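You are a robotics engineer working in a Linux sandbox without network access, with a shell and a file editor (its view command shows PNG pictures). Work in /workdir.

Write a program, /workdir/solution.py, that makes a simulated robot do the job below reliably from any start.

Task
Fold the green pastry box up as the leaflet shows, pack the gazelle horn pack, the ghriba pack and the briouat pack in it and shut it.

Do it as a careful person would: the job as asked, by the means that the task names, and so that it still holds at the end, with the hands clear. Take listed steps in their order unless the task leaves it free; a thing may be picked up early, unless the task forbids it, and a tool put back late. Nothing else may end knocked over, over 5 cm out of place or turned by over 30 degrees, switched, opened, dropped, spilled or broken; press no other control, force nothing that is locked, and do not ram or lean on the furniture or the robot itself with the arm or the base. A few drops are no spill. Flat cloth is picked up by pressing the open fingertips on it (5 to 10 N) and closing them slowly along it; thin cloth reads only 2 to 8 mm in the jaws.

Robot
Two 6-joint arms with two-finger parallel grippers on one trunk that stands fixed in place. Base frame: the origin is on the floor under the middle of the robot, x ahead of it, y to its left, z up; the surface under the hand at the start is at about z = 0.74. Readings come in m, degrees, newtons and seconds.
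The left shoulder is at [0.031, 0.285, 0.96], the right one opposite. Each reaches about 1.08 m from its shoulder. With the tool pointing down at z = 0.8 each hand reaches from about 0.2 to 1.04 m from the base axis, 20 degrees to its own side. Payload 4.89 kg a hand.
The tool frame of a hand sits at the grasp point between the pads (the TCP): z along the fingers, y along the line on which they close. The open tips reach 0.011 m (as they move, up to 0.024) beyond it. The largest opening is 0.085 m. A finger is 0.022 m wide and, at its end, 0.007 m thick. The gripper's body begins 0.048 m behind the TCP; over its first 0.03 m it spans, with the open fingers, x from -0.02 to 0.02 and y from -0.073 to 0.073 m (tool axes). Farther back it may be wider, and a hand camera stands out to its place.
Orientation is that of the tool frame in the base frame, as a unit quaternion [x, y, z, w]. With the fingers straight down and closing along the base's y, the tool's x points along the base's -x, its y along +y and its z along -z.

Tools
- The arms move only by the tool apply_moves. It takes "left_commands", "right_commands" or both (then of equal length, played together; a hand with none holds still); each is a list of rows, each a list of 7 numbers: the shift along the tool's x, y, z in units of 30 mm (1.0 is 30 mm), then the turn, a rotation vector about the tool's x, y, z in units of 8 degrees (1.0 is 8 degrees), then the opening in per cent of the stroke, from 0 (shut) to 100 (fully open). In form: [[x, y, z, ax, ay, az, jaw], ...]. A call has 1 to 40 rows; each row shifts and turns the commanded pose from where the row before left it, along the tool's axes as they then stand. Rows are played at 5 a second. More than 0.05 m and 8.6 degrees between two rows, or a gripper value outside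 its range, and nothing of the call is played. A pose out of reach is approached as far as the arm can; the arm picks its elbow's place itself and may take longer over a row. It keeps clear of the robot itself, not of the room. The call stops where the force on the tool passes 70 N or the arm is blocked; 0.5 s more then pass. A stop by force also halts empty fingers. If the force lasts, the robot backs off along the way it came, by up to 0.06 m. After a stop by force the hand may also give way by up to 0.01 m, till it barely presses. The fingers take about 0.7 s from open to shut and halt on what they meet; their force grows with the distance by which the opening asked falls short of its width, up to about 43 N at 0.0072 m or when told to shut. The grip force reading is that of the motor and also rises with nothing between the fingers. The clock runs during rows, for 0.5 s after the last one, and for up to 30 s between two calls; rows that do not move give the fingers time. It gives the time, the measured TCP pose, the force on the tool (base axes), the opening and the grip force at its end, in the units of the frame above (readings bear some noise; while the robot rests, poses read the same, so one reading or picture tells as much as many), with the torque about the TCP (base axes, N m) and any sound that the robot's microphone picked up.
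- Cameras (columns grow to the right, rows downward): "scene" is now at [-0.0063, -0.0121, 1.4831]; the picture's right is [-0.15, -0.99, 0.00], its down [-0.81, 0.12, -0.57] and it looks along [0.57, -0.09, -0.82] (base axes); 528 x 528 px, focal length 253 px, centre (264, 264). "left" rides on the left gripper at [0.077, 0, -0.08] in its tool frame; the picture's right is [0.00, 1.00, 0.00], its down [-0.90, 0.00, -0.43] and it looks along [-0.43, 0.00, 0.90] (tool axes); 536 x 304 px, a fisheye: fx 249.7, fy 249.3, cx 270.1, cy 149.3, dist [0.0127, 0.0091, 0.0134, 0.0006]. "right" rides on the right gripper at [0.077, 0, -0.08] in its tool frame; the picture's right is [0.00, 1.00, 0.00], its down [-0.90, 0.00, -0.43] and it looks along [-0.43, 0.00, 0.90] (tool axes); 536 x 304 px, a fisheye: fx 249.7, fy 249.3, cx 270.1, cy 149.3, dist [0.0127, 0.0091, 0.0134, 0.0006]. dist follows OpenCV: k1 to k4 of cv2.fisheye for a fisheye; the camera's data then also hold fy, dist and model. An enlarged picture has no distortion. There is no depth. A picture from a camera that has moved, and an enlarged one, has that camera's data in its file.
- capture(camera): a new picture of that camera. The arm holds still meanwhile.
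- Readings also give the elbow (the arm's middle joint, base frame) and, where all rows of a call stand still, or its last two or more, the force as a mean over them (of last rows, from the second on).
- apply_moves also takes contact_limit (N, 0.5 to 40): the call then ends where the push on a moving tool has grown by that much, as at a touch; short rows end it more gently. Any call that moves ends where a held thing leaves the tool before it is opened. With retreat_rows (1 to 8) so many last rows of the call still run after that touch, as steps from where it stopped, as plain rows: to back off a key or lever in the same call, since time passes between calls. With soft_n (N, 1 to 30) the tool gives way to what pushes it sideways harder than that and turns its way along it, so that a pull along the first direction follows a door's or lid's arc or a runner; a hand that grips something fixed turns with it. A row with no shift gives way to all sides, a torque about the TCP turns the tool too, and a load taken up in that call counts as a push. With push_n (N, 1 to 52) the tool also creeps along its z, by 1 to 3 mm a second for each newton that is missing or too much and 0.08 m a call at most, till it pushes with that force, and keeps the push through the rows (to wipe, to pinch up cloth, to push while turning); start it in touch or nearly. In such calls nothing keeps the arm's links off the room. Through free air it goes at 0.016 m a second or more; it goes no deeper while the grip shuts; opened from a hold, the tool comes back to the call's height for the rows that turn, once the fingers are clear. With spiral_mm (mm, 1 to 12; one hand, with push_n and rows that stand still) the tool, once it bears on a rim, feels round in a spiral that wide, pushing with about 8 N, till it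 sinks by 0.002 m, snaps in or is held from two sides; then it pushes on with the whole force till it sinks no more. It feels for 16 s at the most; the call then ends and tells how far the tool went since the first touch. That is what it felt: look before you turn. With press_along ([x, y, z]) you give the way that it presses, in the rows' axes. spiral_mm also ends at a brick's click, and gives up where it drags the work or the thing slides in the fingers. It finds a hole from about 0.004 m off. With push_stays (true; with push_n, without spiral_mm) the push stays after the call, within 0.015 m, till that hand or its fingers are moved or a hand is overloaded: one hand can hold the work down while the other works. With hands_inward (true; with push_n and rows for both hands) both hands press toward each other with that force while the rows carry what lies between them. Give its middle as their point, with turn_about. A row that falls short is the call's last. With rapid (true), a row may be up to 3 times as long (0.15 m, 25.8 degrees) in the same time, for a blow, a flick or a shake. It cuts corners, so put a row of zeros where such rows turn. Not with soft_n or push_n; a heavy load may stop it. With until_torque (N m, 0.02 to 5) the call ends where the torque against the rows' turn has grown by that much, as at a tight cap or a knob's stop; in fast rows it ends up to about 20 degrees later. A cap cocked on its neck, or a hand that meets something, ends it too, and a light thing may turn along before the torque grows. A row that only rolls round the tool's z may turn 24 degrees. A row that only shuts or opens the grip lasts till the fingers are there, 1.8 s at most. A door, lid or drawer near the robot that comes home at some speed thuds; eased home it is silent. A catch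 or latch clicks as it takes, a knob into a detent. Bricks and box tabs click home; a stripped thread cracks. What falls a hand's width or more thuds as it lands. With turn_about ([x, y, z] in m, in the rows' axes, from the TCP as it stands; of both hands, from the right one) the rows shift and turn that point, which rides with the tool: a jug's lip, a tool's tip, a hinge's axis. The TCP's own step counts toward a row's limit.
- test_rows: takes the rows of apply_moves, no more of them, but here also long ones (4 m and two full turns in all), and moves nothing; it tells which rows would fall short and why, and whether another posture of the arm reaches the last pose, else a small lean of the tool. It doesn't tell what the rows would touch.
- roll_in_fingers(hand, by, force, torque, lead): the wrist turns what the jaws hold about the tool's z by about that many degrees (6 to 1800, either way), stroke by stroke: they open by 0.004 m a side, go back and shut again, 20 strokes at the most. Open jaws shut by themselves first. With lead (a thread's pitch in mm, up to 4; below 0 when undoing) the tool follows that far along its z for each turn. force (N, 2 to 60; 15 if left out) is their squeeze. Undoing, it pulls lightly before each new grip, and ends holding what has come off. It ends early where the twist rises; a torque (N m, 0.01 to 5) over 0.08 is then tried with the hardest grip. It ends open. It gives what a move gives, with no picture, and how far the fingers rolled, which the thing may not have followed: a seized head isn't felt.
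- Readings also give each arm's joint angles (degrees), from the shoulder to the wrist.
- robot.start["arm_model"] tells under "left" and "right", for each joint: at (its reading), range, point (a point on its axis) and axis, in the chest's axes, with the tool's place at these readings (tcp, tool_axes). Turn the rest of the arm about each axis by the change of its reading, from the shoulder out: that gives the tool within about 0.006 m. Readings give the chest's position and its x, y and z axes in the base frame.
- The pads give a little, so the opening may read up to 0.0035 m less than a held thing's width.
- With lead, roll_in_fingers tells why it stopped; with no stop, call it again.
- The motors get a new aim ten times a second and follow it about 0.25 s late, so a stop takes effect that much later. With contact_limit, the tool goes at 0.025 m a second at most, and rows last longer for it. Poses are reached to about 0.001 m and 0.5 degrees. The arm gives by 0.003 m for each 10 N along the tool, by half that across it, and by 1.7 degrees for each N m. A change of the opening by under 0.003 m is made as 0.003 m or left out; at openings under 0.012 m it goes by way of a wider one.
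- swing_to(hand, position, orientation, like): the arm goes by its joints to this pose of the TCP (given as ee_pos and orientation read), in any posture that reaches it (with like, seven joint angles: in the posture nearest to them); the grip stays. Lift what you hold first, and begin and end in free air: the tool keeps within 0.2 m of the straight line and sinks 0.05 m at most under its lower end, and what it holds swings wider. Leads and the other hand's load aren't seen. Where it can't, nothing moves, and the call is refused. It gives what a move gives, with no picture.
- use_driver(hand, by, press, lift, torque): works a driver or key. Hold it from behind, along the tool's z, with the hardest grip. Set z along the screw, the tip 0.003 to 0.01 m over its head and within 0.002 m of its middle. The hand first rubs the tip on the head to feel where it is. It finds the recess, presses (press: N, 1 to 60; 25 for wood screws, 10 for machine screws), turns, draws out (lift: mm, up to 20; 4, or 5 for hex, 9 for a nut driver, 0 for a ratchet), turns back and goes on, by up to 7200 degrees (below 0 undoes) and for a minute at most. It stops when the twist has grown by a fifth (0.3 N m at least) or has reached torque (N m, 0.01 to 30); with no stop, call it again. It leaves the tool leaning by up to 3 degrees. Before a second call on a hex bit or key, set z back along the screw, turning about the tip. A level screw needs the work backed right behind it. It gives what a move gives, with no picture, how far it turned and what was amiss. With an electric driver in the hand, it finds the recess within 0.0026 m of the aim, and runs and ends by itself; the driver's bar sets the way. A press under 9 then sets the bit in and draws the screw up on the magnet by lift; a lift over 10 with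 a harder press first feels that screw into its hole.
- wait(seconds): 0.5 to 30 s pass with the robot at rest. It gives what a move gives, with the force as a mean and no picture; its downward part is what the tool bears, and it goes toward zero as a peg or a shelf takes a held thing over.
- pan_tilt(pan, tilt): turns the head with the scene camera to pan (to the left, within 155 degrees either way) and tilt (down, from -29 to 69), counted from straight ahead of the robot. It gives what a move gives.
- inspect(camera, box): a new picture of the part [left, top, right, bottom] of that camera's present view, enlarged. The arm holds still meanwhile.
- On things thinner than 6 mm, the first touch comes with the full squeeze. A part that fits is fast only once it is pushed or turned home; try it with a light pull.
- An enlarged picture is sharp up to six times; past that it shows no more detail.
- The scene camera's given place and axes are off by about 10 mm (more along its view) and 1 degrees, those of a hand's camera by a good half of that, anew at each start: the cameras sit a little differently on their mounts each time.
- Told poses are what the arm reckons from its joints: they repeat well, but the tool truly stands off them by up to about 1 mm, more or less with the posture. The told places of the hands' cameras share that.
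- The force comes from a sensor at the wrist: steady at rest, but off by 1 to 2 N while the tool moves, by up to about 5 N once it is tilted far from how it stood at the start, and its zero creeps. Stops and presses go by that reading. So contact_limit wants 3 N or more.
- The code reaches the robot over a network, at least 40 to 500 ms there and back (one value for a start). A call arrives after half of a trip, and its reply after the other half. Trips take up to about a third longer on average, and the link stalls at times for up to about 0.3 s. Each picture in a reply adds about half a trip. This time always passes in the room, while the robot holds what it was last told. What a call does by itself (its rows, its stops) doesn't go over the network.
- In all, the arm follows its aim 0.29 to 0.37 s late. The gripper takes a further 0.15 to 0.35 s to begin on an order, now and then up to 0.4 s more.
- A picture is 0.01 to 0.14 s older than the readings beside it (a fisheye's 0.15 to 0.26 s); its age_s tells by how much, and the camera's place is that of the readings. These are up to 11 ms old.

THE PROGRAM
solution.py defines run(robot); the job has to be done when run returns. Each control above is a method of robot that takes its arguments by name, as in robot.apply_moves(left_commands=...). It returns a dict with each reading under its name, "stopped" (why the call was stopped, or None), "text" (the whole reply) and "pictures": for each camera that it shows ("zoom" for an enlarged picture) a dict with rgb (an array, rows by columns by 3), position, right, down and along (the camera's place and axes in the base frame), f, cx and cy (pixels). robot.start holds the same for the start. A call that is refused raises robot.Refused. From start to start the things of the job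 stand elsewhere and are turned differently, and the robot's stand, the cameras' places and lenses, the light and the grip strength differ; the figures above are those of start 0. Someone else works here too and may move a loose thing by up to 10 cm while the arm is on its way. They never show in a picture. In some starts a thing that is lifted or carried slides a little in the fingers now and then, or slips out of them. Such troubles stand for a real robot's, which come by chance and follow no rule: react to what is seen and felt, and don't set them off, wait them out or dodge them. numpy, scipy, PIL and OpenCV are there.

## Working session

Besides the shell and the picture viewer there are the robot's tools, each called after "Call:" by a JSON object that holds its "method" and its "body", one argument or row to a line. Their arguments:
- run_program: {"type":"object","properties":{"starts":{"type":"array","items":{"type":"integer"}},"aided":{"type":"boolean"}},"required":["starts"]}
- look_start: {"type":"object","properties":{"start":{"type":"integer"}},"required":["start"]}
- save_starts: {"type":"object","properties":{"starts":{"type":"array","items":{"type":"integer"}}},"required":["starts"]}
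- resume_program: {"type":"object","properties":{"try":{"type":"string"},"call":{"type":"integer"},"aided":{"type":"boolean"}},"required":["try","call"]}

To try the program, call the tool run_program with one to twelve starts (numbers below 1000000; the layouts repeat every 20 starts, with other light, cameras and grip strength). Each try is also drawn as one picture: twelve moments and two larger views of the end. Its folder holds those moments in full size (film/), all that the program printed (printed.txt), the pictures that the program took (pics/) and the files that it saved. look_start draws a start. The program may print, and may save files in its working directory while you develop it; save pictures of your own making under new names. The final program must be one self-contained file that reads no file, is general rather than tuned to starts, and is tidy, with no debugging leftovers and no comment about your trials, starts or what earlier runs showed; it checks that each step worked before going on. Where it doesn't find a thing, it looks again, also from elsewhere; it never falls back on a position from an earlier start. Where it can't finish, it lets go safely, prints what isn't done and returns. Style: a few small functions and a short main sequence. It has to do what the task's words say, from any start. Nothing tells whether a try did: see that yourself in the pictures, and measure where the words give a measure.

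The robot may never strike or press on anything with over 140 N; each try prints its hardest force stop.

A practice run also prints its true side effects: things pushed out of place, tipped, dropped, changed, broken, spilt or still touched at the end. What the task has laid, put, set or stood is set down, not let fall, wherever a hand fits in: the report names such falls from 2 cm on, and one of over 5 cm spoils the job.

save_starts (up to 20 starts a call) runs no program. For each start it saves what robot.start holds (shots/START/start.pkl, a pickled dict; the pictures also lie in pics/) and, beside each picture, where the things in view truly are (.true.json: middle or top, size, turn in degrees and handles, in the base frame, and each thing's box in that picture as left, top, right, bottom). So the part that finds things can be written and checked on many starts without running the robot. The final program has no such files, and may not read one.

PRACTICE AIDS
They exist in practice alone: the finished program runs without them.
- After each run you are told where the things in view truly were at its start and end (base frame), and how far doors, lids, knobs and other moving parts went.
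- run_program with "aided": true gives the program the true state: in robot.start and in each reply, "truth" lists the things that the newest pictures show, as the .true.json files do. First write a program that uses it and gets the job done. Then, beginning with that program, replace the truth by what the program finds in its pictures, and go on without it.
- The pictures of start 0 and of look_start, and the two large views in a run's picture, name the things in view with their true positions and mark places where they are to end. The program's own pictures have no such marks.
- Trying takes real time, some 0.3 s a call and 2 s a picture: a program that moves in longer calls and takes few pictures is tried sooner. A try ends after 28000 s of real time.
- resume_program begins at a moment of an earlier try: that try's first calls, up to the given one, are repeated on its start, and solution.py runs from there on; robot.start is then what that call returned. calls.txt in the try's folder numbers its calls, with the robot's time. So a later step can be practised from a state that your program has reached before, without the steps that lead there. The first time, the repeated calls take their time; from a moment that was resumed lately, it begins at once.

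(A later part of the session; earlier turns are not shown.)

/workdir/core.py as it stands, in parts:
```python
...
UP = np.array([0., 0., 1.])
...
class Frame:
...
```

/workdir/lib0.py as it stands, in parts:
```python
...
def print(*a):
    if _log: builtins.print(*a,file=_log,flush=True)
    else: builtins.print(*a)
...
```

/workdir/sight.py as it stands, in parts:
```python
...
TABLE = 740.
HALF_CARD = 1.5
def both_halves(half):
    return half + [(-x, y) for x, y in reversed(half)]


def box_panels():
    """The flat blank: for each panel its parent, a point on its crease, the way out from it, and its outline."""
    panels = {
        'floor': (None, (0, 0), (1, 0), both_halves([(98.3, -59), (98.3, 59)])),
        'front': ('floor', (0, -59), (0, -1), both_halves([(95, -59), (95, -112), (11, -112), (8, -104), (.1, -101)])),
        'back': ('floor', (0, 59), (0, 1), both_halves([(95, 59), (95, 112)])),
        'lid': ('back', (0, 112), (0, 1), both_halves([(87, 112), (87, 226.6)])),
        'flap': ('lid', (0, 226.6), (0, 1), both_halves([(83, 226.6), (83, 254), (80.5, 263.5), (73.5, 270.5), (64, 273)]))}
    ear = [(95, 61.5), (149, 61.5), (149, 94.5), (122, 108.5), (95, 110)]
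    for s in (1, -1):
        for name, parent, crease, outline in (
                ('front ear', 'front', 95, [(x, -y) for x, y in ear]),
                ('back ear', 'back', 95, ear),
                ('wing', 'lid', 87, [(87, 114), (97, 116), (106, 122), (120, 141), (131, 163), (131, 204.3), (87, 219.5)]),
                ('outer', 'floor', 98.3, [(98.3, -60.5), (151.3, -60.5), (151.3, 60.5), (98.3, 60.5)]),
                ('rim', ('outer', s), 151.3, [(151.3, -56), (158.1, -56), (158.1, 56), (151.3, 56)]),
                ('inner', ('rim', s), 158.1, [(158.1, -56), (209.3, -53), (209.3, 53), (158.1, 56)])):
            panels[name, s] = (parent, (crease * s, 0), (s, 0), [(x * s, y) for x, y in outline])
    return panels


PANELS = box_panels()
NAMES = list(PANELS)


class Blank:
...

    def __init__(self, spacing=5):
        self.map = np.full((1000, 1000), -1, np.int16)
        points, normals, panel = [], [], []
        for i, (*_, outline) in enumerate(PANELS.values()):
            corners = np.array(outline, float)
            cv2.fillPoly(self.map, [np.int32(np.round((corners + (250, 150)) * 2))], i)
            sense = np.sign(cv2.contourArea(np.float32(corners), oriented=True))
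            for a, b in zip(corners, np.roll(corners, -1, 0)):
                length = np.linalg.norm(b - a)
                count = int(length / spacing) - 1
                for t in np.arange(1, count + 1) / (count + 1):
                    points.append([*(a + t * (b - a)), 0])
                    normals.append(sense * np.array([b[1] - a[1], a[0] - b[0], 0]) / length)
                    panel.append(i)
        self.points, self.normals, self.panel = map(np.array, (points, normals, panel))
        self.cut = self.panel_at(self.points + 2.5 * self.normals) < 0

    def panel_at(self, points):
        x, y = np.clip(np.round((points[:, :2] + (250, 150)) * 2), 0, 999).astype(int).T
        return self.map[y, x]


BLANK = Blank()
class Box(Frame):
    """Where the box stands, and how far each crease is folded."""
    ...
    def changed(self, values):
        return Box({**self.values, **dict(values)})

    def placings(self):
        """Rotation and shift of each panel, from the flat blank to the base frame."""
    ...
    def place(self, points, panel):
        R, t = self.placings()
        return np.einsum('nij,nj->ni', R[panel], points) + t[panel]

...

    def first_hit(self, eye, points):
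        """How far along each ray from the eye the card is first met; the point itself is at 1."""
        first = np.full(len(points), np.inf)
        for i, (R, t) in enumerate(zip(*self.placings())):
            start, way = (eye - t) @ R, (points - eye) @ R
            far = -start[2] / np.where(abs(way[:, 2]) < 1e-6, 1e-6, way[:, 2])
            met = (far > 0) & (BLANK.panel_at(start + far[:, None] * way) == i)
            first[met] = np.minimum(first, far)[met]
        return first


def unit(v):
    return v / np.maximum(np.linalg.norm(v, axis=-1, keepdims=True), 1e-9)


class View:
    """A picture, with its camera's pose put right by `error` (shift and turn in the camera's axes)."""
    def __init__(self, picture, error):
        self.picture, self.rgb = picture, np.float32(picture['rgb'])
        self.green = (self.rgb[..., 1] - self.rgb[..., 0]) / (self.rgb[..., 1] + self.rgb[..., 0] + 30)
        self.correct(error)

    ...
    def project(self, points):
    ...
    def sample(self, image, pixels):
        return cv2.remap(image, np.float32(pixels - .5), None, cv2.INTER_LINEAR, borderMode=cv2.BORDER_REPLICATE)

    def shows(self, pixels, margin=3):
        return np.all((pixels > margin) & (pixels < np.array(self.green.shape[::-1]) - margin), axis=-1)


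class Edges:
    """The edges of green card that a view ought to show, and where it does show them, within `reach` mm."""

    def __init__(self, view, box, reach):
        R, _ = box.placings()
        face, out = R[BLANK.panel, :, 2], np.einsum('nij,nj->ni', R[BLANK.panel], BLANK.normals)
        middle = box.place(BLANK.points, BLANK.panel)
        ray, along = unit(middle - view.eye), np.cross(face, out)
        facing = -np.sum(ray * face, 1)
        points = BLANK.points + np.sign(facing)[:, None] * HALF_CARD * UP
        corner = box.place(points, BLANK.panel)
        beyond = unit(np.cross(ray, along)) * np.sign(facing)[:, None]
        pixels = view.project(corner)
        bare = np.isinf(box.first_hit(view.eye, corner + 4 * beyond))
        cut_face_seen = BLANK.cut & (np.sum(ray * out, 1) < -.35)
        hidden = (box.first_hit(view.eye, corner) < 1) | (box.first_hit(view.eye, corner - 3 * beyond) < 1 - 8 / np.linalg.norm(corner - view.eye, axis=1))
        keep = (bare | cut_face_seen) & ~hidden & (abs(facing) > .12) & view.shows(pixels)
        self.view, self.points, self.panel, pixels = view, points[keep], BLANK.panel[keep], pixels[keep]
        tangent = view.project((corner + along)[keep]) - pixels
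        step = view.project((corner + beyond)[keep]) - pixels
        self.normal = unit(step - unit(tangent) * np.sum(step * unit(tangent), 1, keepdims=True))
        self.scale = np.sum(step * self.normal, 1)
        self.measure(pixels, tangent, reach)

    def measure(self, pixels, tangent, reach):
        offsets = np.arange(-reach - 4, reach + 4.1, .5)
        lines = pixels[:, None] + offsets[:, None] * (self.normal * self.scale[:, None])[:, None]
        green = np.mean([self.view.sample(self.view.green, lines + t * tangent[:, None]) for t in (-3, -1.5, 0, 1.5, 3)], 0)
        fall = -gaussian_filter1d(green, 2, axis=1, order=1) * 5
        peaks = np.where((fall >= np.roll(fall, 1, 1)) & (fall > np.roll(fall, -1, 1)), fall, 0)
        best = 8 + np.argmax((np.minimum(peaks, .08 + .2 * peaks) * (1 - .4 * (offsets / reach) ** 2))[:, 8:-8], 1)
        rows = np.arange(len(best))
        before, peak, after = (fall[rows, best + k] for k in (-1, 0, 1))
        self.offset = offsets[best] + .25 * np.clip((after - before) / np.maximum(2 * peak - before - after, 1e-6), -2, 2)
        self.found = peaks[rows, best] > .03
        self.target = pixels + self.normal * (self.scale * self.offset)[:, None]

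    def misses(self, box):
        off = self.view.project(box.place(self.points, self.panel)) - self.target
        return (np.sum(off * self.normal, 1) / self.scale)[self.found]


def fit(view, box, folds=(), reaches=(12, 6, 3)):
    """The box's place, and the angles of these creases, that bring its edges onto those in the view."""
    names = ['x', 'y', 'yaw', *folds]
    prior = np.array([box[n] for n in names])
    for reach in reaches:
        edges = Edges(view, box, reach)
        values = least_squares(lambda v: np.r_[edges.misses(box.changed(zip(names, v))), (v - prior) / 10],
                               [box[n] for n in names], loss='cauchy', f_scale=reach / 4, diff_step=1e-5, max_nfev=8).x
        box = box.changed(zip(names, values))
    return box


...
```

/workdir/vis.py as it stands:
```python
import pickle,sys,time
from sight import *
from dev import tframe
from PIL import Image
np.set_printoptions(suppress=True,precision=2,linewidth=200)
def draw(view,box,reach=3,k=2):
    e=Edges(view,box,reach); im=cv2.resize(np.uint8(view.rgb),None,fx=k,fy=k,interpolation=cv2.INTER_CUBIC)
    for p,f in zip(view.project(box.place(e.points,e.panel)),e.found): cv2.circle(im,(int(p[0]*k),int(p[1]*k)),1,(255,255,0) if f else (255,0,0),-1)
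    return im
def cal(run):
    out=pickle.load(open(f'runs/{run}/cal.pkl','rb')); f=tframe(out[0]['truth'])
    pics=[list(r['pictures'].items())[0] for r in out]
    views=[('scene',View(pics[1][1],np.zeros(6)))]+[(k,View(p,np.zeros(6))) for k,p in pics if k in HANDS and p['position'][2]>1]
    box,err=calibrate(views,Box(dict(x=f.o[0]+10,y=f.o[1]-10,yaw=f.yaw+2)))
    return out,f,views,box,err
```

```bash
cd /workdir; cat >> vis.py <<'E'
import json,glob,os
def load(run,name):
    im=np.array(Image.open(glob.glob(f'runs/{run}*/{name}*.png')[0]))
    for j in sorted(glob.glob(f'runs/{run}*/pics/*zoom.json'))[::-1]:
        b=np.array(Image.open(j[:-4]+'png').convert('RGB'))
        if b.shape==im.shape and (b==im).all(): return {**json.load(open(j)),'rgb':im}
def state(x,y,yaw,**k):
    v=dict(x=x,y=y,yaw=yaw); M=dict(FW='front',BW='back',L='lid',TF='flap',FE='front ear',BE='back ear',LW='wing',OW='outer',WT='rim',IW='inner')
    for a,b in k.items():
        if a in('FW','BW','L','TF'): v[M[a]]=b
        elif a in M: v[M[a],1]=v[M[a],-1]=b
        else: v[M[a[1:]],1 if a[0]=='R' else -1]=b
    return Box(v)
def show(b,n): return ' '.join('%s=%.1f'%(k if isinstance(k,str) else k[0]+'+-'[k[1]<0],b[k]) for k in ['x','y','yaw',*n])
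def montage(ims,cols,size):
    ims=[cv2.resize(i,(size,size),interpolation=cv2.INTER_AREA) for i in ims]; ims+=[ims[0]*0]*(-len(ims)%cols)
    Image.fromarray(np.vstack([np.hstack(ims[i:i+cols]) for i in range(0,len(ims),cols)])).save('pics/m.png')
E
ls runs/033_start18/*.png runs/043_start18/*.png | xargs -n1 basename | tr '\n' ' '; cat runs/033_start18/log.txt | cut -c1-150; python3 - <<'E'
from vis import *
err=cal('048_start18')[4]['scene']; ims=[]
T=dict(FW=90,BW=90,FE=90,BE=90,OW=90,WT=88,IW=91)
both=lambda *n:[(k,s) for k in n for s in (1,-1)]
for run,name,b,free in (
 ('043','01_rel',state(571,-1,-90,FW=84,BW=84,FE=87,BE=87,ROW=26),['front','back',('outer',1),*both('front ear','back ear')]),
 ('043','06_free',state(573,-1,-90,FW=88,BW=88,FE=87,BE=87,ROW=90,RWT=88,RIW=91),['front','back',('outer',1)]),
 ('043','13_free',state(573,0,-90,**T),['lid','flap',*both('wing')]),
 ('046','05_free',state(583,-4,-91,**T,LW=90),['lid','flap',*both('wing')]),
 ('046','12_packed',state(582,-2,-91,**T,LW=90,TF=40),['lid','flap',*both('wing')]),
 ('046','24_later',state(597,-2,-91,**T,LW=90,TF=44,L=50),['lid','flap']),
 ('047','08_later',state(584,-2,-91,**T,LW=90,TF=90,L=88),['lid']),
 ('046','06_h',state(583,-4,-91,**T,LW=90),[])):
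    v=View(load(run,name),err); t=time.time(); n=fit(v,b.changed(dict(x=b['x']+5,y=b['y']-4)),free); e=Edges(v,n,2); print(name,show(b,[]),'->',show(n,free),len(e.found),e.found.mean().round(2),round(time.time()-t,2)); ims.append(draw(v,n,2))
montage(ims,4,450)
E
```

```text
00_FW.png 01_rest.png 02_creased.png 03_b1.png 04_peak.png 05_back.png 06_turned.png 07_ears.png 08_ears.png 09_rel.png 10_B150.png 11_B180.png 12_B210.png 13_B230.png 14_B245.png 15_B258.png 16_pinch.png film.png 00_tilt.png 01_rel.png 02_B.png 03_B.png 04_pinch.png 05_top.png 06_free.png 07_tilt.png 08_rel.png 09_B.png 10_B.png 11_pinch.png 12_top.png 13_free.png 14_grip.png 15_wing.png 16_free.png 17_grip.png 18_wing.png 19_free.png 20_grip.png 21_flap.png 22_flap.png film.png FW t=74 [ 32.7 -23.7  27.3] [ 0.3 -1.8  8.1] !box(598,-73,741,-87,t0) FW=146 LFE=-28 RFE=-28
rest t=89 !box(598,-73,741,-87,t0) FW=87 LFE=-13 RFE=-13
creased t=127 !box(621,-50,743,0,t1) BW=14 FW=87 LFE=-13 RFE=-13
b1 t=151 [-40.2 142.   97.9] [-2.1 -0.5 -1.1] !box(621,-50,742,0,t0) BW=63 FW=87 LFE=-13
peak t=183 [-39.2  24.3  25.3] [-1.8  1.1  8.9] !box(622,-50,741,0,t0) BW=149 FW=87 LBE=-31 LFE=-13 RBE=-31
back t=196 !box(621,-50,742,0,t0) FW=87 LBE=-15 LFE=-13 RFE=-13
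turned t=211 !box(571,0,741,-90,t0) BW=85 FW=87 LBE=-15 LFE=-13 RFE=-13
ears t=284 !box(572,0,742,-90,t0) LBE=-15 LFE=-13 RFE=88
ears t=355 !box(572,0,742,-90,t0) LFE=87 RBE=86 RFE=88
h t=365 [-30.   -5.4   8.6] [-0.4 -4.3 25.9] 
preload 7.199165954442437 [209.3   0.7  -0. ]
held 1.3983790526899507
rel t=378 [232.8   0.5  78.5] [-0.1 -0.4 -0.1] !box(572,0,741,-90,t0) BW=82 FW=84 LBE=88 LFE=87 RFE=88
B150 t=390 [84.6 -5.5 77.1] [0.6 0.3 2.7] !box(572,0,741,-90,t0) BW=82 FW=84 LBE=88 LFE=87 RBE=93 RFE=95 RIW=13 ROW=91 RWT=44
38.800000000000004 0.3 []
B180 t=393 [81.8 -5.6 60.8] [-0.2  0.9  2.6] !box(572,0,741,-90,t0) BW=83 FW=84 LBE=88 LFE=87 RBE=91 RFE=90 RIW=12 ROW=90 RWT=73
44.1 0.0 []
B210 t=396 [82.9 -5.5 41.6] [-0.5 -0.8  3. ] !box(572,0,741,-90,t0) BW=84 FW=84 LBE=88 LFE=87 RBE=89 RFE=89 RIW=23 ROW=89 RWT=91
41.6 0.6 []
B230 t=398 [87.1 -6.  31.5] [-2.   0.4  3.9] !box(573,0,741,-90,t0) BW=85 FW=85 LBE=88 LFE=87 RBE=89 RFE=89 RIW=41 ROW=88 RWT=94
35.7 1.0 []
B245 t=401 [90.7 -5.8 24.3] [-2.3 -1.6  1.9] !box(573,0,741,-90,t0) BW=86 FW=86 LBE=88 LFE=87 RBE=89 RFE=89 RIW=59 ROW=89 RWT=96
25.9 1.2 []
B258 t=404 [90.8 -6.  23.2] [-12.4  -2.1   6. ] !box(573,0,741,-90,t0) BW=86 FW=86 LBE=88 LFE=87 RBE=89 RFE=89 RIW=64 ROW=89 RWT=97
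19.900000000000002 6.9 []
pinch t=410 [95.   7.5 23.3] [ 28.4 -41.1  17.8] !box(578,-5,741,-111,t0) BW=85 FW=82 LBE=87 LFE=87 RBE=90 RFE=90 RIW=120 ROW=90 RWT=59
52.2 les: [20.1, 31.2, 0.0, 107.9, 138.1, 89.7, 101.2]
right_elbow: [0.264, -0.338, 1.3238]
right joints allow a turn about the tool's z of: [60.0, -280.0]
chest position: [-0.0006, -0.0002, 0.9602]
chest axes: [[1.0, 0.0, 0.0007], [0.0, 1.0, 0.0001], [-0.0007, -0.0001, 1.0]]
head pan, tilt: [-5.0, 54.9]
[('left_ee_pos', [0.5675, 0.042, 0.7696]), ('left_ft_force', [-1.3, -0.8, 2.8]), ('left_grip_force', 0.0), ('right_ee_pos', [0.5406, -0.154, 0.9397]),
File "solution.py", line 14, in run
File "/workdir/steps.py", line 128, in roll_side
core.Trouble: stopped in row 5 (right hand): the held thing left the tool; the commanded pose is now the measured one

01_rel x=571.0 y=-1.0 yaw=-90.0 -> x=573.0 y=0.6 yaw=-90.2 front=87.0 back=80.7 outer+=26.1 front ear+=87.0 front ear-=87.0 back ear+=85.2 back ear-=87.0 109 1.0 0.06
06_free x=573.0 y=-1.0 yaw=-90.0 -> x=574.5 y=-1.5 yaw=-90.0 front=87.1 back=87.0 outer+=89.9 80 1.0 0.05
13_free x=573.0 y=0.0 yaw=-90.0 -> x=574.9 y=2.4 yaw=-90.5 lid=-3.7 flap=0.0 wing+=0.0 wing-=-1.3 119 1.0 0.06
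05_free x=583.0 y=-4.0 yaw=-91.0 -> x=583.3 y=-3.2 yaw=-90.5 lid=-3.7 flap=10.7 wing+=90.0 wing-=90.0 195 0.99 0.07
12_packed x=582.0 y=-2.0 yaw=-91.0 -> x=583.1 y=-0.9 yaw=-90.7 lid=-1.8 flap=45.1 wing+=90.0 wing-=90.0 181 0.99 0.07
24_later x=597.0 y=-2.0 yaw=-91.0 -> x=598.2 y=-1.7 yaw=-91.2 lid=49.4 flap=44.0 160 0.82 0.06
08_later x=584.0 y=-2.0 yaw=-91.0 -> x=585.4 y=-1.8 yaw=-90.8 lid=148.5 223 0.97 0.05
06_h x=583.0 y=-4.0 yaw=-91.0 -> x=584.0 y=-4.0 yaw=-90.7 192 0.89 0.05
```

View /workdir/pics/m.png

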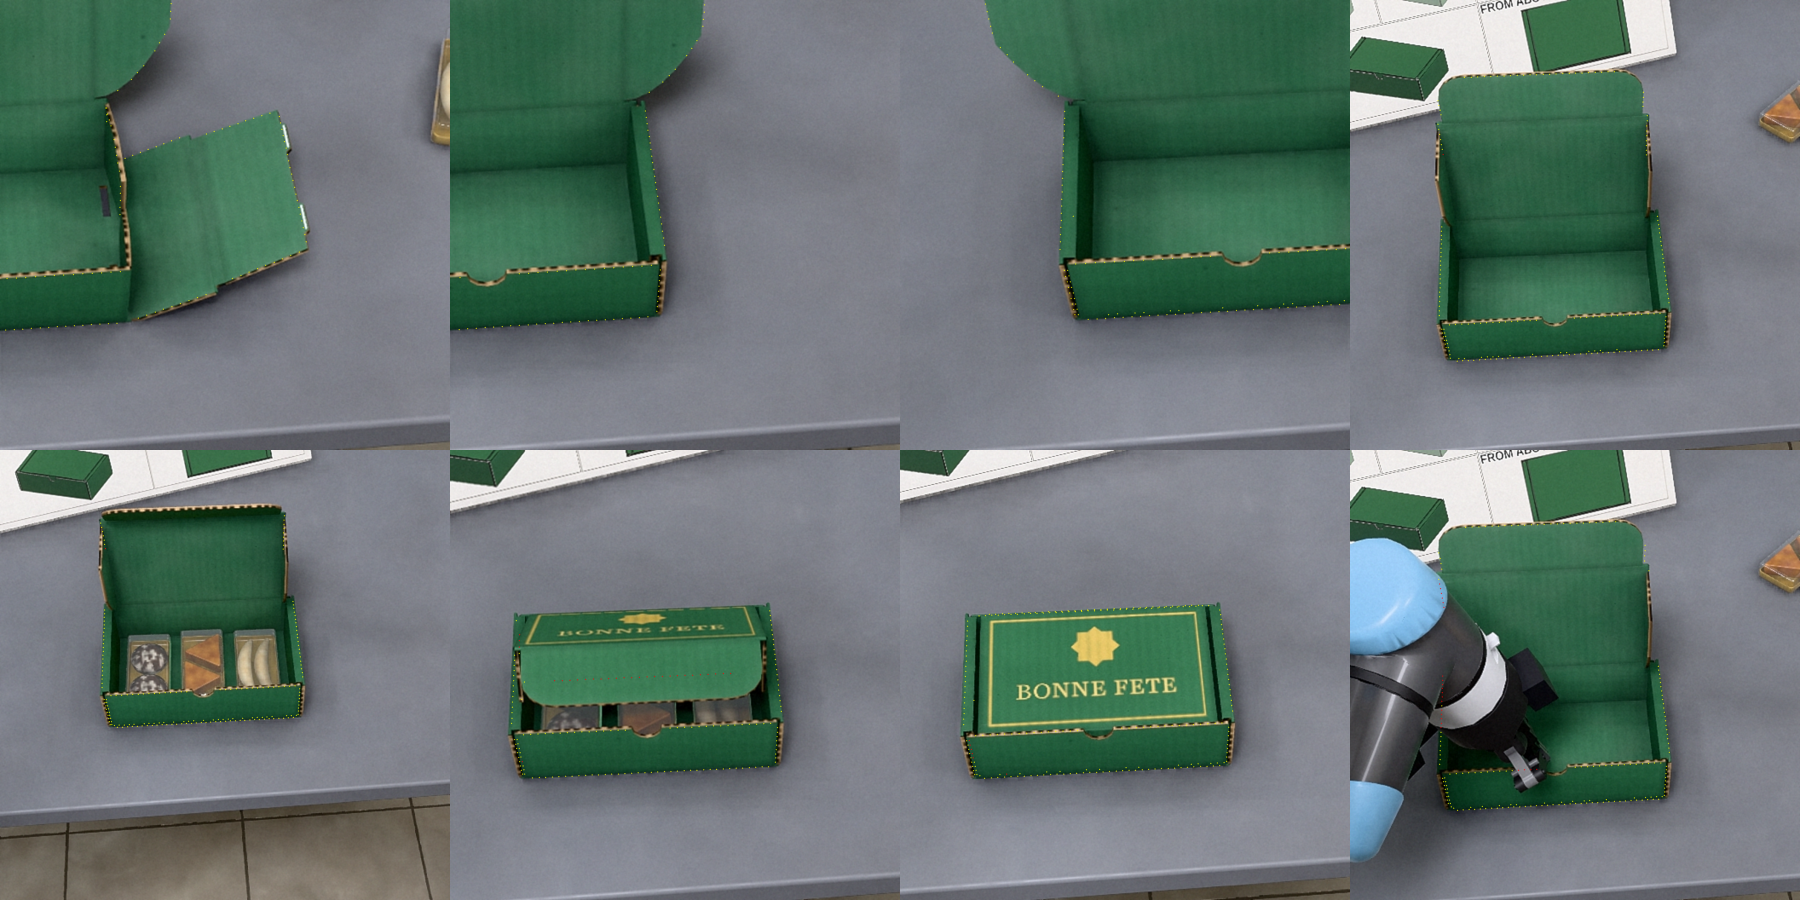

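```bash
cd /workdir; python3 - <<'E'
from vis import *
err=cal('048_start18')[4]['scene']
v=View(load('047','08_later'),err); b=Frame(584.3,-1.9,-90.8)
X,Y=np.meshgrid(np.arange(-110,110,.25),np.arange(80,-80,-.25)); im=v.sample(v.rgb,v.project(np.stack([X,Y,X*0+56],-1)@b.R.T+b.o)); w=(im[...,0]-im[...,2])/(im[...,0]+im[...,2]+30)
from scipy.signal import find_peaks
print(X[0][find_peaks(w[150:250].mean(0),prominence=.1)[0]],Y[:,0][find_peaks(w[:,160:200].mean(1),prominence=.1)[0]],w[150:250].mean(0).max(),np.median(w))
E
python3 - <<'E'
s=open('/workdir/sight.py').read()
old=s[s.index("class Edges:"):s.index("def fit(")]
new='''class Edges:
    """The edges that a view ought to show of the box, and where it does show them, within `reach` mm.

    Against the background an edge is a fall in green; a raw cut that faces the camera is a tan line.
    """

    def __init__(self, view, box, reach):
        R, _ = box.placings()
        face, out = R[BLANK.panel, :, 2], np.einsum('nij,nj->ni', R[BLANK.panel], BLANK.normals)
        middle = box.place(BLANK.points, BLANK.panel)
        ray, along = unit(middle - view.eye), np.cross(face, out)
        facing, cut_facing = -np.sum(ray * face, 1), -np.sum(ray * out, 1)
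        side = np.sign(facing)[:, None]
        tan_cut = BLANK.cut & (cut_facing > .45) & (middle[:, 2] > TABLE + 10)
        points = BLANK.points + side * HALF_CARD * UP * ~tan_cut[:, None]
        corner, beyond = box.place(points, BLANK.panel), side * unit(np.cross(ray, along))
        ahead = 1 - 4 / np.linalg.norm(corner - view.eye, axis=1)
        hidden = np.any([box.first_hit(view.eye, corner + k * beyond, BLANK.panel) < ahead for k in (-2, 2)], 0)
        bare = np.isinf(box.first_hit(view.eye, corner + 4 * beyond, -1)) & (abs(facing) > .15)
        line, pixels = tan_cut | (BLANK.printed & (facing < -.25)), view.project(corner)
        keep = (line | bare & ~BLANK.printed) & ~hidden & view.shows(pixels)
        self.view, self.points, self.panel, self.line = view, points[keep], BLANK.panel[keep], line[keep]
        tangent = view.project((corner + along)[keep]) - pixels[keep]
        step = view.project((corner + beyond)[keep]) - pixels[keep]
        self.normal = unit(step - unit(tangent) * np.sum(step * unit(tangent), 1, keepdims=True))
        self.scale = np.sum(step * self.normal, 1)
        self.measure(pixels[keep], tangent, reach)

    def measure(self, pixels, tangent, reach):
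        offsets = np.arange(-reach - 4, reach + 4.1, .5)
        across = pixels[:, None] + offsets[:, None] * (self.normal * self.scale[:, None])[:, None]
        green, tan = (np.mean([self.view.sample(image, across + t * tangent[:, None]) for t in np.linspace(-3, 3, 5)], 0)
                      for image in (self.view.green, self.view.tan))
        strength = np.where(self.line[:, None], -100 * gaussian_filter1d(tan, 2.5, axis=1, order=2),
                            -55 * gaussian_filter1d(green, 2, axis=1, order=1))
        self.evidence = np.clip(strength[:, len(offsets) // 2], 0, 1) - .3
        peaks = np.where((strength >= np.roll(strength, 1, 1)) & (strength > np.roll(strength, -1, 1)), strength, 0)
        best = 8 + np.argmax((np.minimum(peaks, .8 + .2 * peaks) * (1 - .4 * (offsets / reach) ** 2))[:, 8:-8], 1)
        rows = np.arange(len(best))
        before, peak, after = (strength[rows, best + k] for k in (-1, 0, 1))
        offset = offsets[best] + .25 * np.clip((after - before) / np.maximum(2 * peak - before - after, 1e-6), -2, 2)
        self.found = peaks[rows, best] > .35
        self.target = pixels + self.normal * (self.scale * offset)[:, None]

    def misses(self, box):
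        off = self.view.project(box.place(self.points, self.panel)) - self.target
        return (np.sum(off * self.normal, 1) / self.scale)[self.found]


def scan(view, box, fold, angles):
    """The box with this crease at the angle that the view bears out best."""
    return max((box.changed({fold: a}) for a in angles), key=lambda b: Edges(view, b, 1).evidence.sum())


'''
s=s.replace(old,new)
s=s.replace("def first_hit(self, eye, points):","def first_hit(self, eye, points, own):").replace("(BLANK.panel_at(start + far[:, None] * way) == i)","(own != i) & (BLANK.panel_at(start + far[:, None] * way) == i)")
s=s.replace('''the card is first met; the point itself is at 1."""''','''another panel than its own is first met; the point is at 1."""''')
s=s.replace('''        self.green = (self.rgb[..., 1] - self.rgb[..., 0]) / (self.rgb[..., 1] + self.rgb[..., 0] + 30)
''','''        red, green, blue = np.moveaxis(self.rgb, -1, 0)
        self.green, self.tan = (green - red) / (green + red + 30), (red - blue) / (red + blue + 30)
''')
old=s[s.index("    def __init__(self, spacing=5):"):s.index("    def panel_at")]
new='''    def __init__(self, spacing=5):
        self.map = np.full((1000, 1000), -1, np.int16)
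        outlines = [(i, np.array(panel[3], float), False) for i, panel in enumerate(PANELS.values())]
        for i, corners, _ in outlines:
            cv2.fillPoly(self.map, [np.int32(np.round((corners + (250, 150)) * 2))], i)
        marks = []
        for i, corners, printed in outlines + [(NAMES.index('lid'), np.array(GOLD_FRAME), True)]:
            sense = np.sign(cv2.contourArea(np.float32(corners), oriented=True))
            for a, b in zip(corners, np.roll(corners, -1, 0)):
                length = np.linalg.norm(b - a)
                normal = sense * np.array([b[1] - a[1], a[0] - b[0], 0]) / length
                marks += [([*(a + t * (b - a)), 0], normal, i, printed)
                          for t in np.linspace(0, 1, int(length / spacing) + 1)[1:-1]]
        self.points, self.normals, self.panel, self.printed = map(np.array, zip(*marks))
        self.cut = self.panel_at(self.points + 3.5 * self.normals) < 0

'''
s=s.replace(old,new).replace("NAMES = list(PANELS)\n","NAMES = list(PANELS)\nGOLD_FRAME = both_halves([(78.5, 121.), (78.5, 218.)])\n")
open('/workdir/sight.py','w').write(s)
E
```

```text
[-89.5  -79.75  -1.    78.  ] [ 50.25 -52.25 -60.  ] 0.29589412 -0.13383451
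```

```bash
cd /workdir; sed -i 's/GOLD_FRAME = .*/GOLD_FRAME = both_halves([(78.9, 118.3), (78.9, 220.3)])/' sight.py; cat > t_fit.py <<'E'
from vis import *
err=cal('048_start18')[4]['scene']; ims=[]
T=dict(FW=90,BW=90,FE=90,BE=90,OW=90,WT=88,IW=91)
both=lambda *n:[(k,s) for k in n for s in (1,-1)]
R=dict(front=(0,110),back=(0,110),lid=(-20,95),flap=(0,110),wing=(-30,130),outer=(0,100)); R['front ear']=R['back ear']=(-45,130)
for run,name,b,free in (
 ('033','01_rest',state(598,-73,-87,FW=87,FE=-13),['front',*both('front ear')]),
 ('033','02_creased',state(621,-50,0,FW=87,BW=14,FE=-13),['back','front',*both('front ear')]),
 ('033','05_back',state(621,-50,0,FW=87,BW=85,FE=-13,BE=-15),['back','front','lid']),
 ('033','06_turned',state(571,0,-90,FW=87,BW=85,FE=-13,BE=-15),['back','front',*both('front ear','back ear')]),
 ('033','07_ears',state(572,0,-90,FW=85,BW=84,LFE=-13,LBE=-15,RFE=88,RBE=86),['back','front',*both('front ear','back ear')]),
 ('033','08_ears',state(572,0,-90,FW=84,BW=82,FE=87,BE=87),['back','front',*both('front ear','back ear')]),
 ('043','01_rel',state(571,-1,-90,FW=84,BW=84,FE=87,BE=87,ROW=26),['front','back',('outer',1)]),
 ('043','13_free',state(573,0,-90,**T),['lid','flap',*both('wing')]),
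 ('046','02_free',state(583,-4,-91,**T,LLW=81,RLW=91),['lid',*both('wing')]),
 ('046','05_free',state(583,-4,-91,**T,LLW=87,RLW=91),['lid',*both('wing')]),
 ('046','12_packed',state(582,-2,-91,**T,LLW=87,RLW=91,TF=40),['lid','flap',*both('wing')]),
 ('046','24_later',state(597,-2,-91,**T,LW=90,TF=44,L=50),['lid','flap']),
 ('047','08_later',state(584,-2,-91,**T,LW=90,TF=90,L=88),['lid']),
 ('046','06_h',state(583,-4,-91,**T,LW=90),[])):
    v=View(load(run,name),err); t=time.time(); n=fit(v,b.changed(dict(x=b['x']+5,y=b['y']-4)))
    for k in free: n=scan(v,n,k,np.arange(*R[k if isinstance(k,str) else k[0]],3))
    n=fit(v,n,free,(5,3)); e=Edges(v,n,2); print(name,(n.o-b.o)[:2],round(n.yaw-b.yaw,1),' '.join('%.0f>%.1f'%(b[k],n[k]) for k in free),len(e.found),e.found.mean().round(2),round(time.time()-t,2),'wrong:',Edges(v,n.changed(dict(x=n['x']+13,y=n['y']+11)),2).found.mean().round(2)); ims.append(draw(v,n,2))
montage(ims[:6]+ims[8:9]+ims[11:12],4,450)
E
python3 t_fit.py
```

```text
01_rest [0.43 0.61] 0.4 87>87.3 -13>75.0 -13>-11.3 325 0.7 1.08 wrong: 0.04
02_creased [2.11 1.47] -0.1 14>12.3 87>88.6 -13>-14.3 -13>-13.5 205 0.96 1.25 wrong: 0.07
05_back [1.43 0.8 ] -0.4 85>88.7 87>87.8 0>1.2 207 1.0 0.77 wrong: 0.15
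06_turned [1.46 0.79] -0.3 85>85.1 87>86.7 -13>-11.8 -13>-12.0 -15>-15.3 -15>-15.6 322 0.84 1.98 wrong: 0.03
07_ears [0.61 1.21] -0.2 84>82.8 85>83.7 88>88.5 -13>-11.6 86>86.7 -15>-16.1 335 0.99 2.08 wrong: 0.03
08_ears [0.76 0.99] -0.2 82>81.9 84>84.7 87>88.5 87>88.4 87>86.8 87>88.8 331 0.99 1.99 wrong: 0.03
01_rel [1.75 1.28] -0.3 84>87.8 84>79.7 26>26.6 125 0.99 0.67 wrong: 0.01
13_free [1.86 2.47] -0.6 0>-3.6 0>0.0 0>-30.0 0>-1.2 130 0.99 1.14 wrong: 0.06
02_free [1.64 0.51] 0.5 0>-0.2 91>128.8 81>80.7 281 0.89 0.98 wrong: 0.04
05_free [0.91 0.28] 0.3 0>-0.1 91>127.2 87>86.9 279 0.91 0.96 wrong: 0.05
12_packed [1.28 0.33] 0.3 0>-1.6 40>45.3 91>125.8 87>86.7 273 0.89 1.15 wrong: 0.03
24_later [-0.88  1.67] -0.2 50>52.1 44>48.3 213 0.75 0.53 wrong: 0.05
08_later [-0.31  1.01] 0.2 88>91.4 340 0.99 0.31 wrong: 0.04
06_h [1.34 1.59] 0.2  243 0.84 0.08 wrong: 0.05
```

View /workdir/pics/m.png

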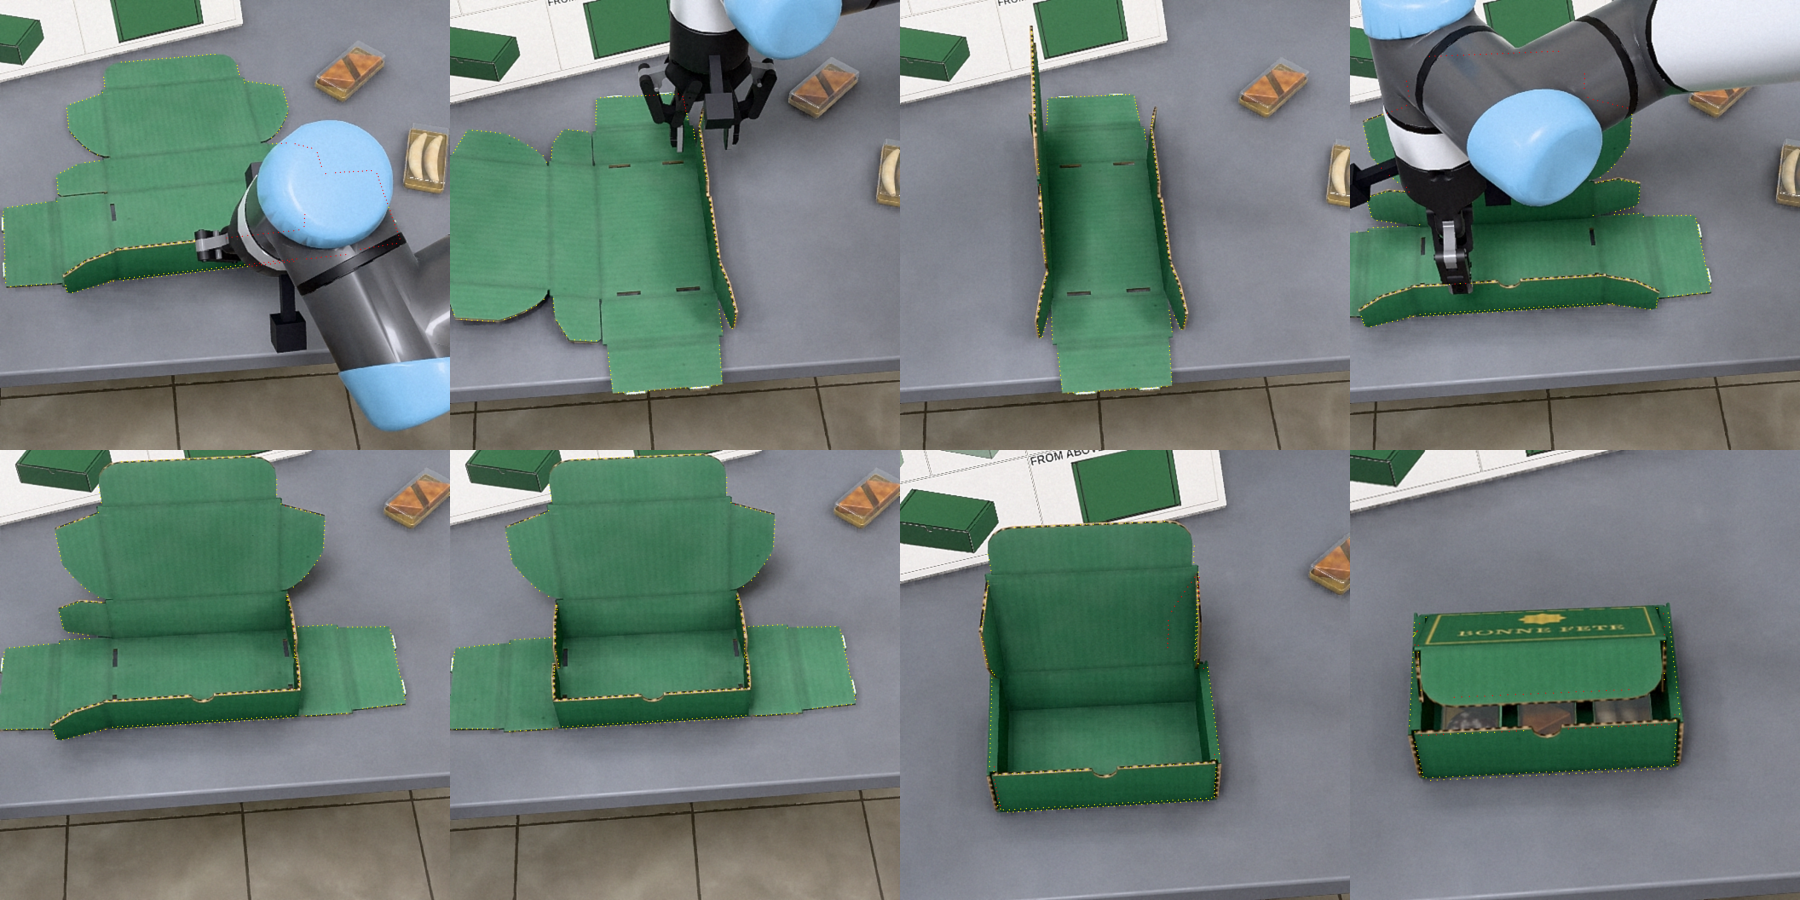

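```bash
cd /workdir; python3 - <<'E'
s=open('/workdir/sight.py').read()
old=s[s.index("def scan("):s.index("def fit(")]
new='''def carried_by(fold, name):
    return name is not None and (name == fold or carried_by(fold, PANELS[name][0]))


def scan(view, box, fold, angles):
    """The box with this crease at the angle that the view bears out best."""
    moved = np.array([carried_by(fold, name) for name in NAMES])

    def evidence(trial):
        edges = Edges(view, trial, 1)
        return edges.evidence[moved[edges.panel]].sum()
    return max((box.changed({fold: angle}) for angle in angles), key=evidence)


'''
s=s.replace(old,new); open('/workdir/sight.py','w').write(s)
E
python3 t_fit.py | sed -n '9,13p'; python3 - <<'E'
from vis import *
rows=[]
for s in (18,9,12):
    out,f,views,box,err=cal(f'048_start{s}'); T=[t for t in out[0]['truth'] if t['name'].endswith('pack')]; ims=[]
    for r in out[2:]:
        k,p=list(r['pictures'].items())[0]
        if k!='zoom' and p['position'][2]>1: continue
        v=View(p,err['scene' if k=='zoom' else k]); t=min(T,key=lambda t:np.linalg.norm(v.project(np.array(t['centre'])*1000)-np.array(v.green.shape[::-1])/2))
        g=Frame(*np.array(t['centre'][:2])*1000,t['yaw']); X,Y=np.meshgrid(np.arange(-55,55,.5),np.arange(80,-80,-.5)); px=v.project(np.stack([X,Y,X*0+9],-1)@g.R.T+g.o)
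        im=np.uint8(v.sample(v.rgb,px)); w=v.sample(v.tan,px); w=cv2.cvtColor(np.uint8(np.clip((w-np.median(w))*700+40,0,255)),cv2.COLOR_GRAY2RGB)
        for i in (im,w): cv2.rectangle(i,(110-45,160-91),(110+45,160+91),(255,0,0),1)
        ims.append(cv2.resize(np.hstack([im,w]),None,fx=.65,fy=.65,interpolation=cv2.INTER_AREA))
    rows.append(np.hstack(ims+[ims[0]*0]*(6-len(ims))))
Image.fromarray(np.vstack(rows)).save('pics/m.png'); print(T[0])
E
```

```text
02_free [1.65 1.94] 0.4 0>-0.2 91>90.8 81>82.7 244 0.98 1.15 wrong: 0.04
05_free [0.94 1.66] 0.1 0>-0.1 91>90.9 87>88.8 244 0.98 1.12 wrong: 0.05
12_packed [1.31 1.75] 0.2 0>-0.6 40>42.7 91>90.7 87>88.8 236 0.99 1.44 wrong: 0.01
24_later [0.12 0.25] -0.1 50>82.1 44>30.6 276 0.74 0.65 wrong: 0.07
08_later [-0.31  1.01] 0.2 88>91.4 340 0.99 0.39 wrong: 0.04
{'name': 'gazelle horn pack', 'centre': [0.412, -0.248, 0.749], 'size': [0.045, 0.091, 0.019], 'yaw': 30.0, 'tilt': 0, 'foot_top_z': [0.74, 0.759]}
```

View /workdir/pics/m.png

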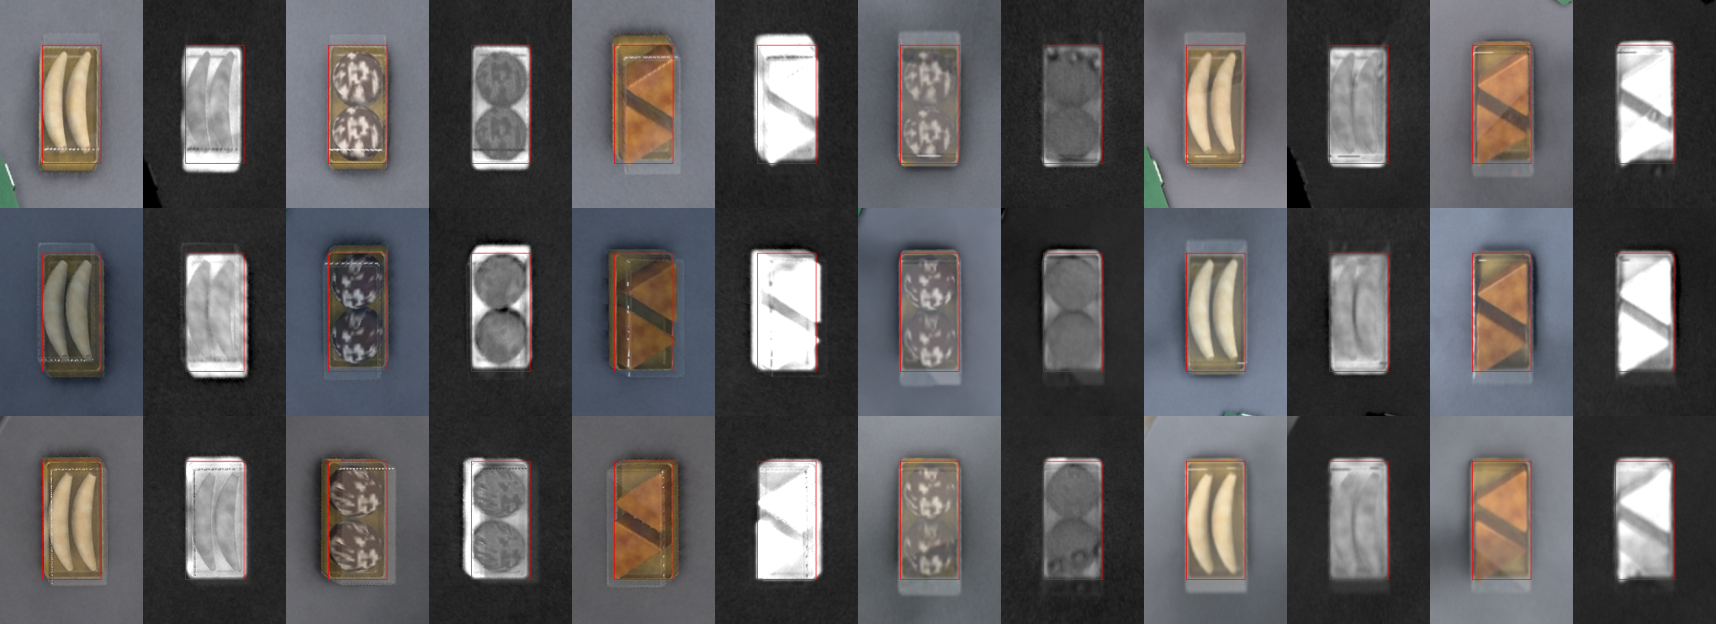

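```bash
cd /workdir
sed -n '3,40p' runs/024_start18/solution.py; sed -n '3,40p' runs/033_start18/solution.py; head -8 runs/024_start18/log.txt; python3 - <<'E'
import pickle
out=pickle.load(open('/workdir/runs/048_start18/cal.pkl','rb')); print(out[5]['text'][:900]); print(out[5].keys())
E
```

```text
@guarded
def run(robot):
    a=Arms(robot); d=Dev(a); robot.pan_tilt(pan=-5,tilt=55); T={t['name']:t for t in robot.capture(camera='scene')['truth']}; f=d.look()
    move_pack(a,'left',T['ghriba pack'],(600,460))
    H,W='left','right'
    hold(a,H,f,(28,12),attitude(90,28,90),42,40); a.shift(H,f.R@[0,-3,0]); f=d.rep('h',H)
    for N in (18,20,22):
        held=prise(a,W,f,(28,-112),-90,53,N,52,2); log('held',held); f=d.rep('prise',H)
        if held>4: break
    else: return
    fold_front(a,W,f,32,148); d.rep('fold',W); a.withdraw(W,f.R@[0,-50,40]); let_go(a,H); a.park(H); f=d.rep('rest',W)
    carry(a,W,f,Frame(622,-50,0),180); f=d.rep('carried',W)
    crease_back(a,f); f=d.rep('creased',size=300)
    fold_back(a,d,f,148); f=d.rep('back',size=300)
    carry(a,'right',f,Frame(570,0,-90),180,x=-45); drop(a,'right'); a.park('right'); f=d.rep('turned',size=300)
    for s,H,W in ((1,'left','right'),(-1,'right','left')):
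        hold(a,H,f,(-175*s,0),attitude(mirror(s,180),20,mirror(s,180)),30,66)
        for back in (1,0):
            out=fold_ear(a,W,f,s,back,82,152); d.rep('ear',W,at=(60*s,0,30),size=170); a.go(W,*out); f=d.rep('earrest',W,at=(60*s,0,30),size=170)
        let_go(a,H); a.park(H,W)
    d.rep('ears')
@guarded
def run(robot):
    a=Arms(robot); d=Dev(a); f=d.look(); W='right'; H='left'
    fold_front(a,d,W,f,32,151); let_go(a,H); a.park(H); f=d.rep('rest')
    carry(a,W,f,Frame(622,-50,0),180); f=d.look(); crease_back(a,f); f=d.rep('creased')
    fold_back(a,d,f,151); f=d.rep('back')
    carry(a,W,f,Frame(570,0,-90),180,-45); drop(a,W); f=d.rep('turned')
    for s,H,W in ((1,'left','right'),(-1,'right','left')):
        hold(a,H,f,(-175*s,0),attitude(mirror(s,180),20,mirror(s,180)),30,66); f=d.look()
        for back in (1,0): fold_ear(a,W,f,s,back,88,148)
        let_go(a,H); a.park(H,W); f=d.rep('ears')
    roll_side(a,d,f,1,'left','right')
h t=26 [28.7 12.3  7.4] [-0.7 -2.5 38.9] !box(596,-73,741,-87,t0)
preload 15.986248879395264 [  28.1 -112.2   -0.3]
held 10.805256983749247
prise t=40 [28.4 11.7  7.2] [-1.4  3.4 37.2] !box(598,-73,741,-87,t0) FW=25
fold t=47 [ 32.5 -28.3  27.8] [  1.1 -11.8   5.8] !box(598,-73,741,-87,t0) FW=143 LFE=-17 RFE=-17
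rest t=60 [ 32.5 -75.4  63.8] [0.3 0.1 0.1] !box(598,-73,741,-87,t0) FW=74 LFE=-5 RFE=-5
carried t=72 [ 44.7 -59.3  22.3] [-1.3 -0.9  2.3] !box(622,-50,742,0,t0) FW=90 LFE=-5 RFE=-5
creased t=97 !box(622,-50,742,0,t1) BW=14 FW=74 LFE=-5 RFE=-5
taken
dict_keys(['stopped', 'text', 'taken', 'truth', 'pictures'])
```

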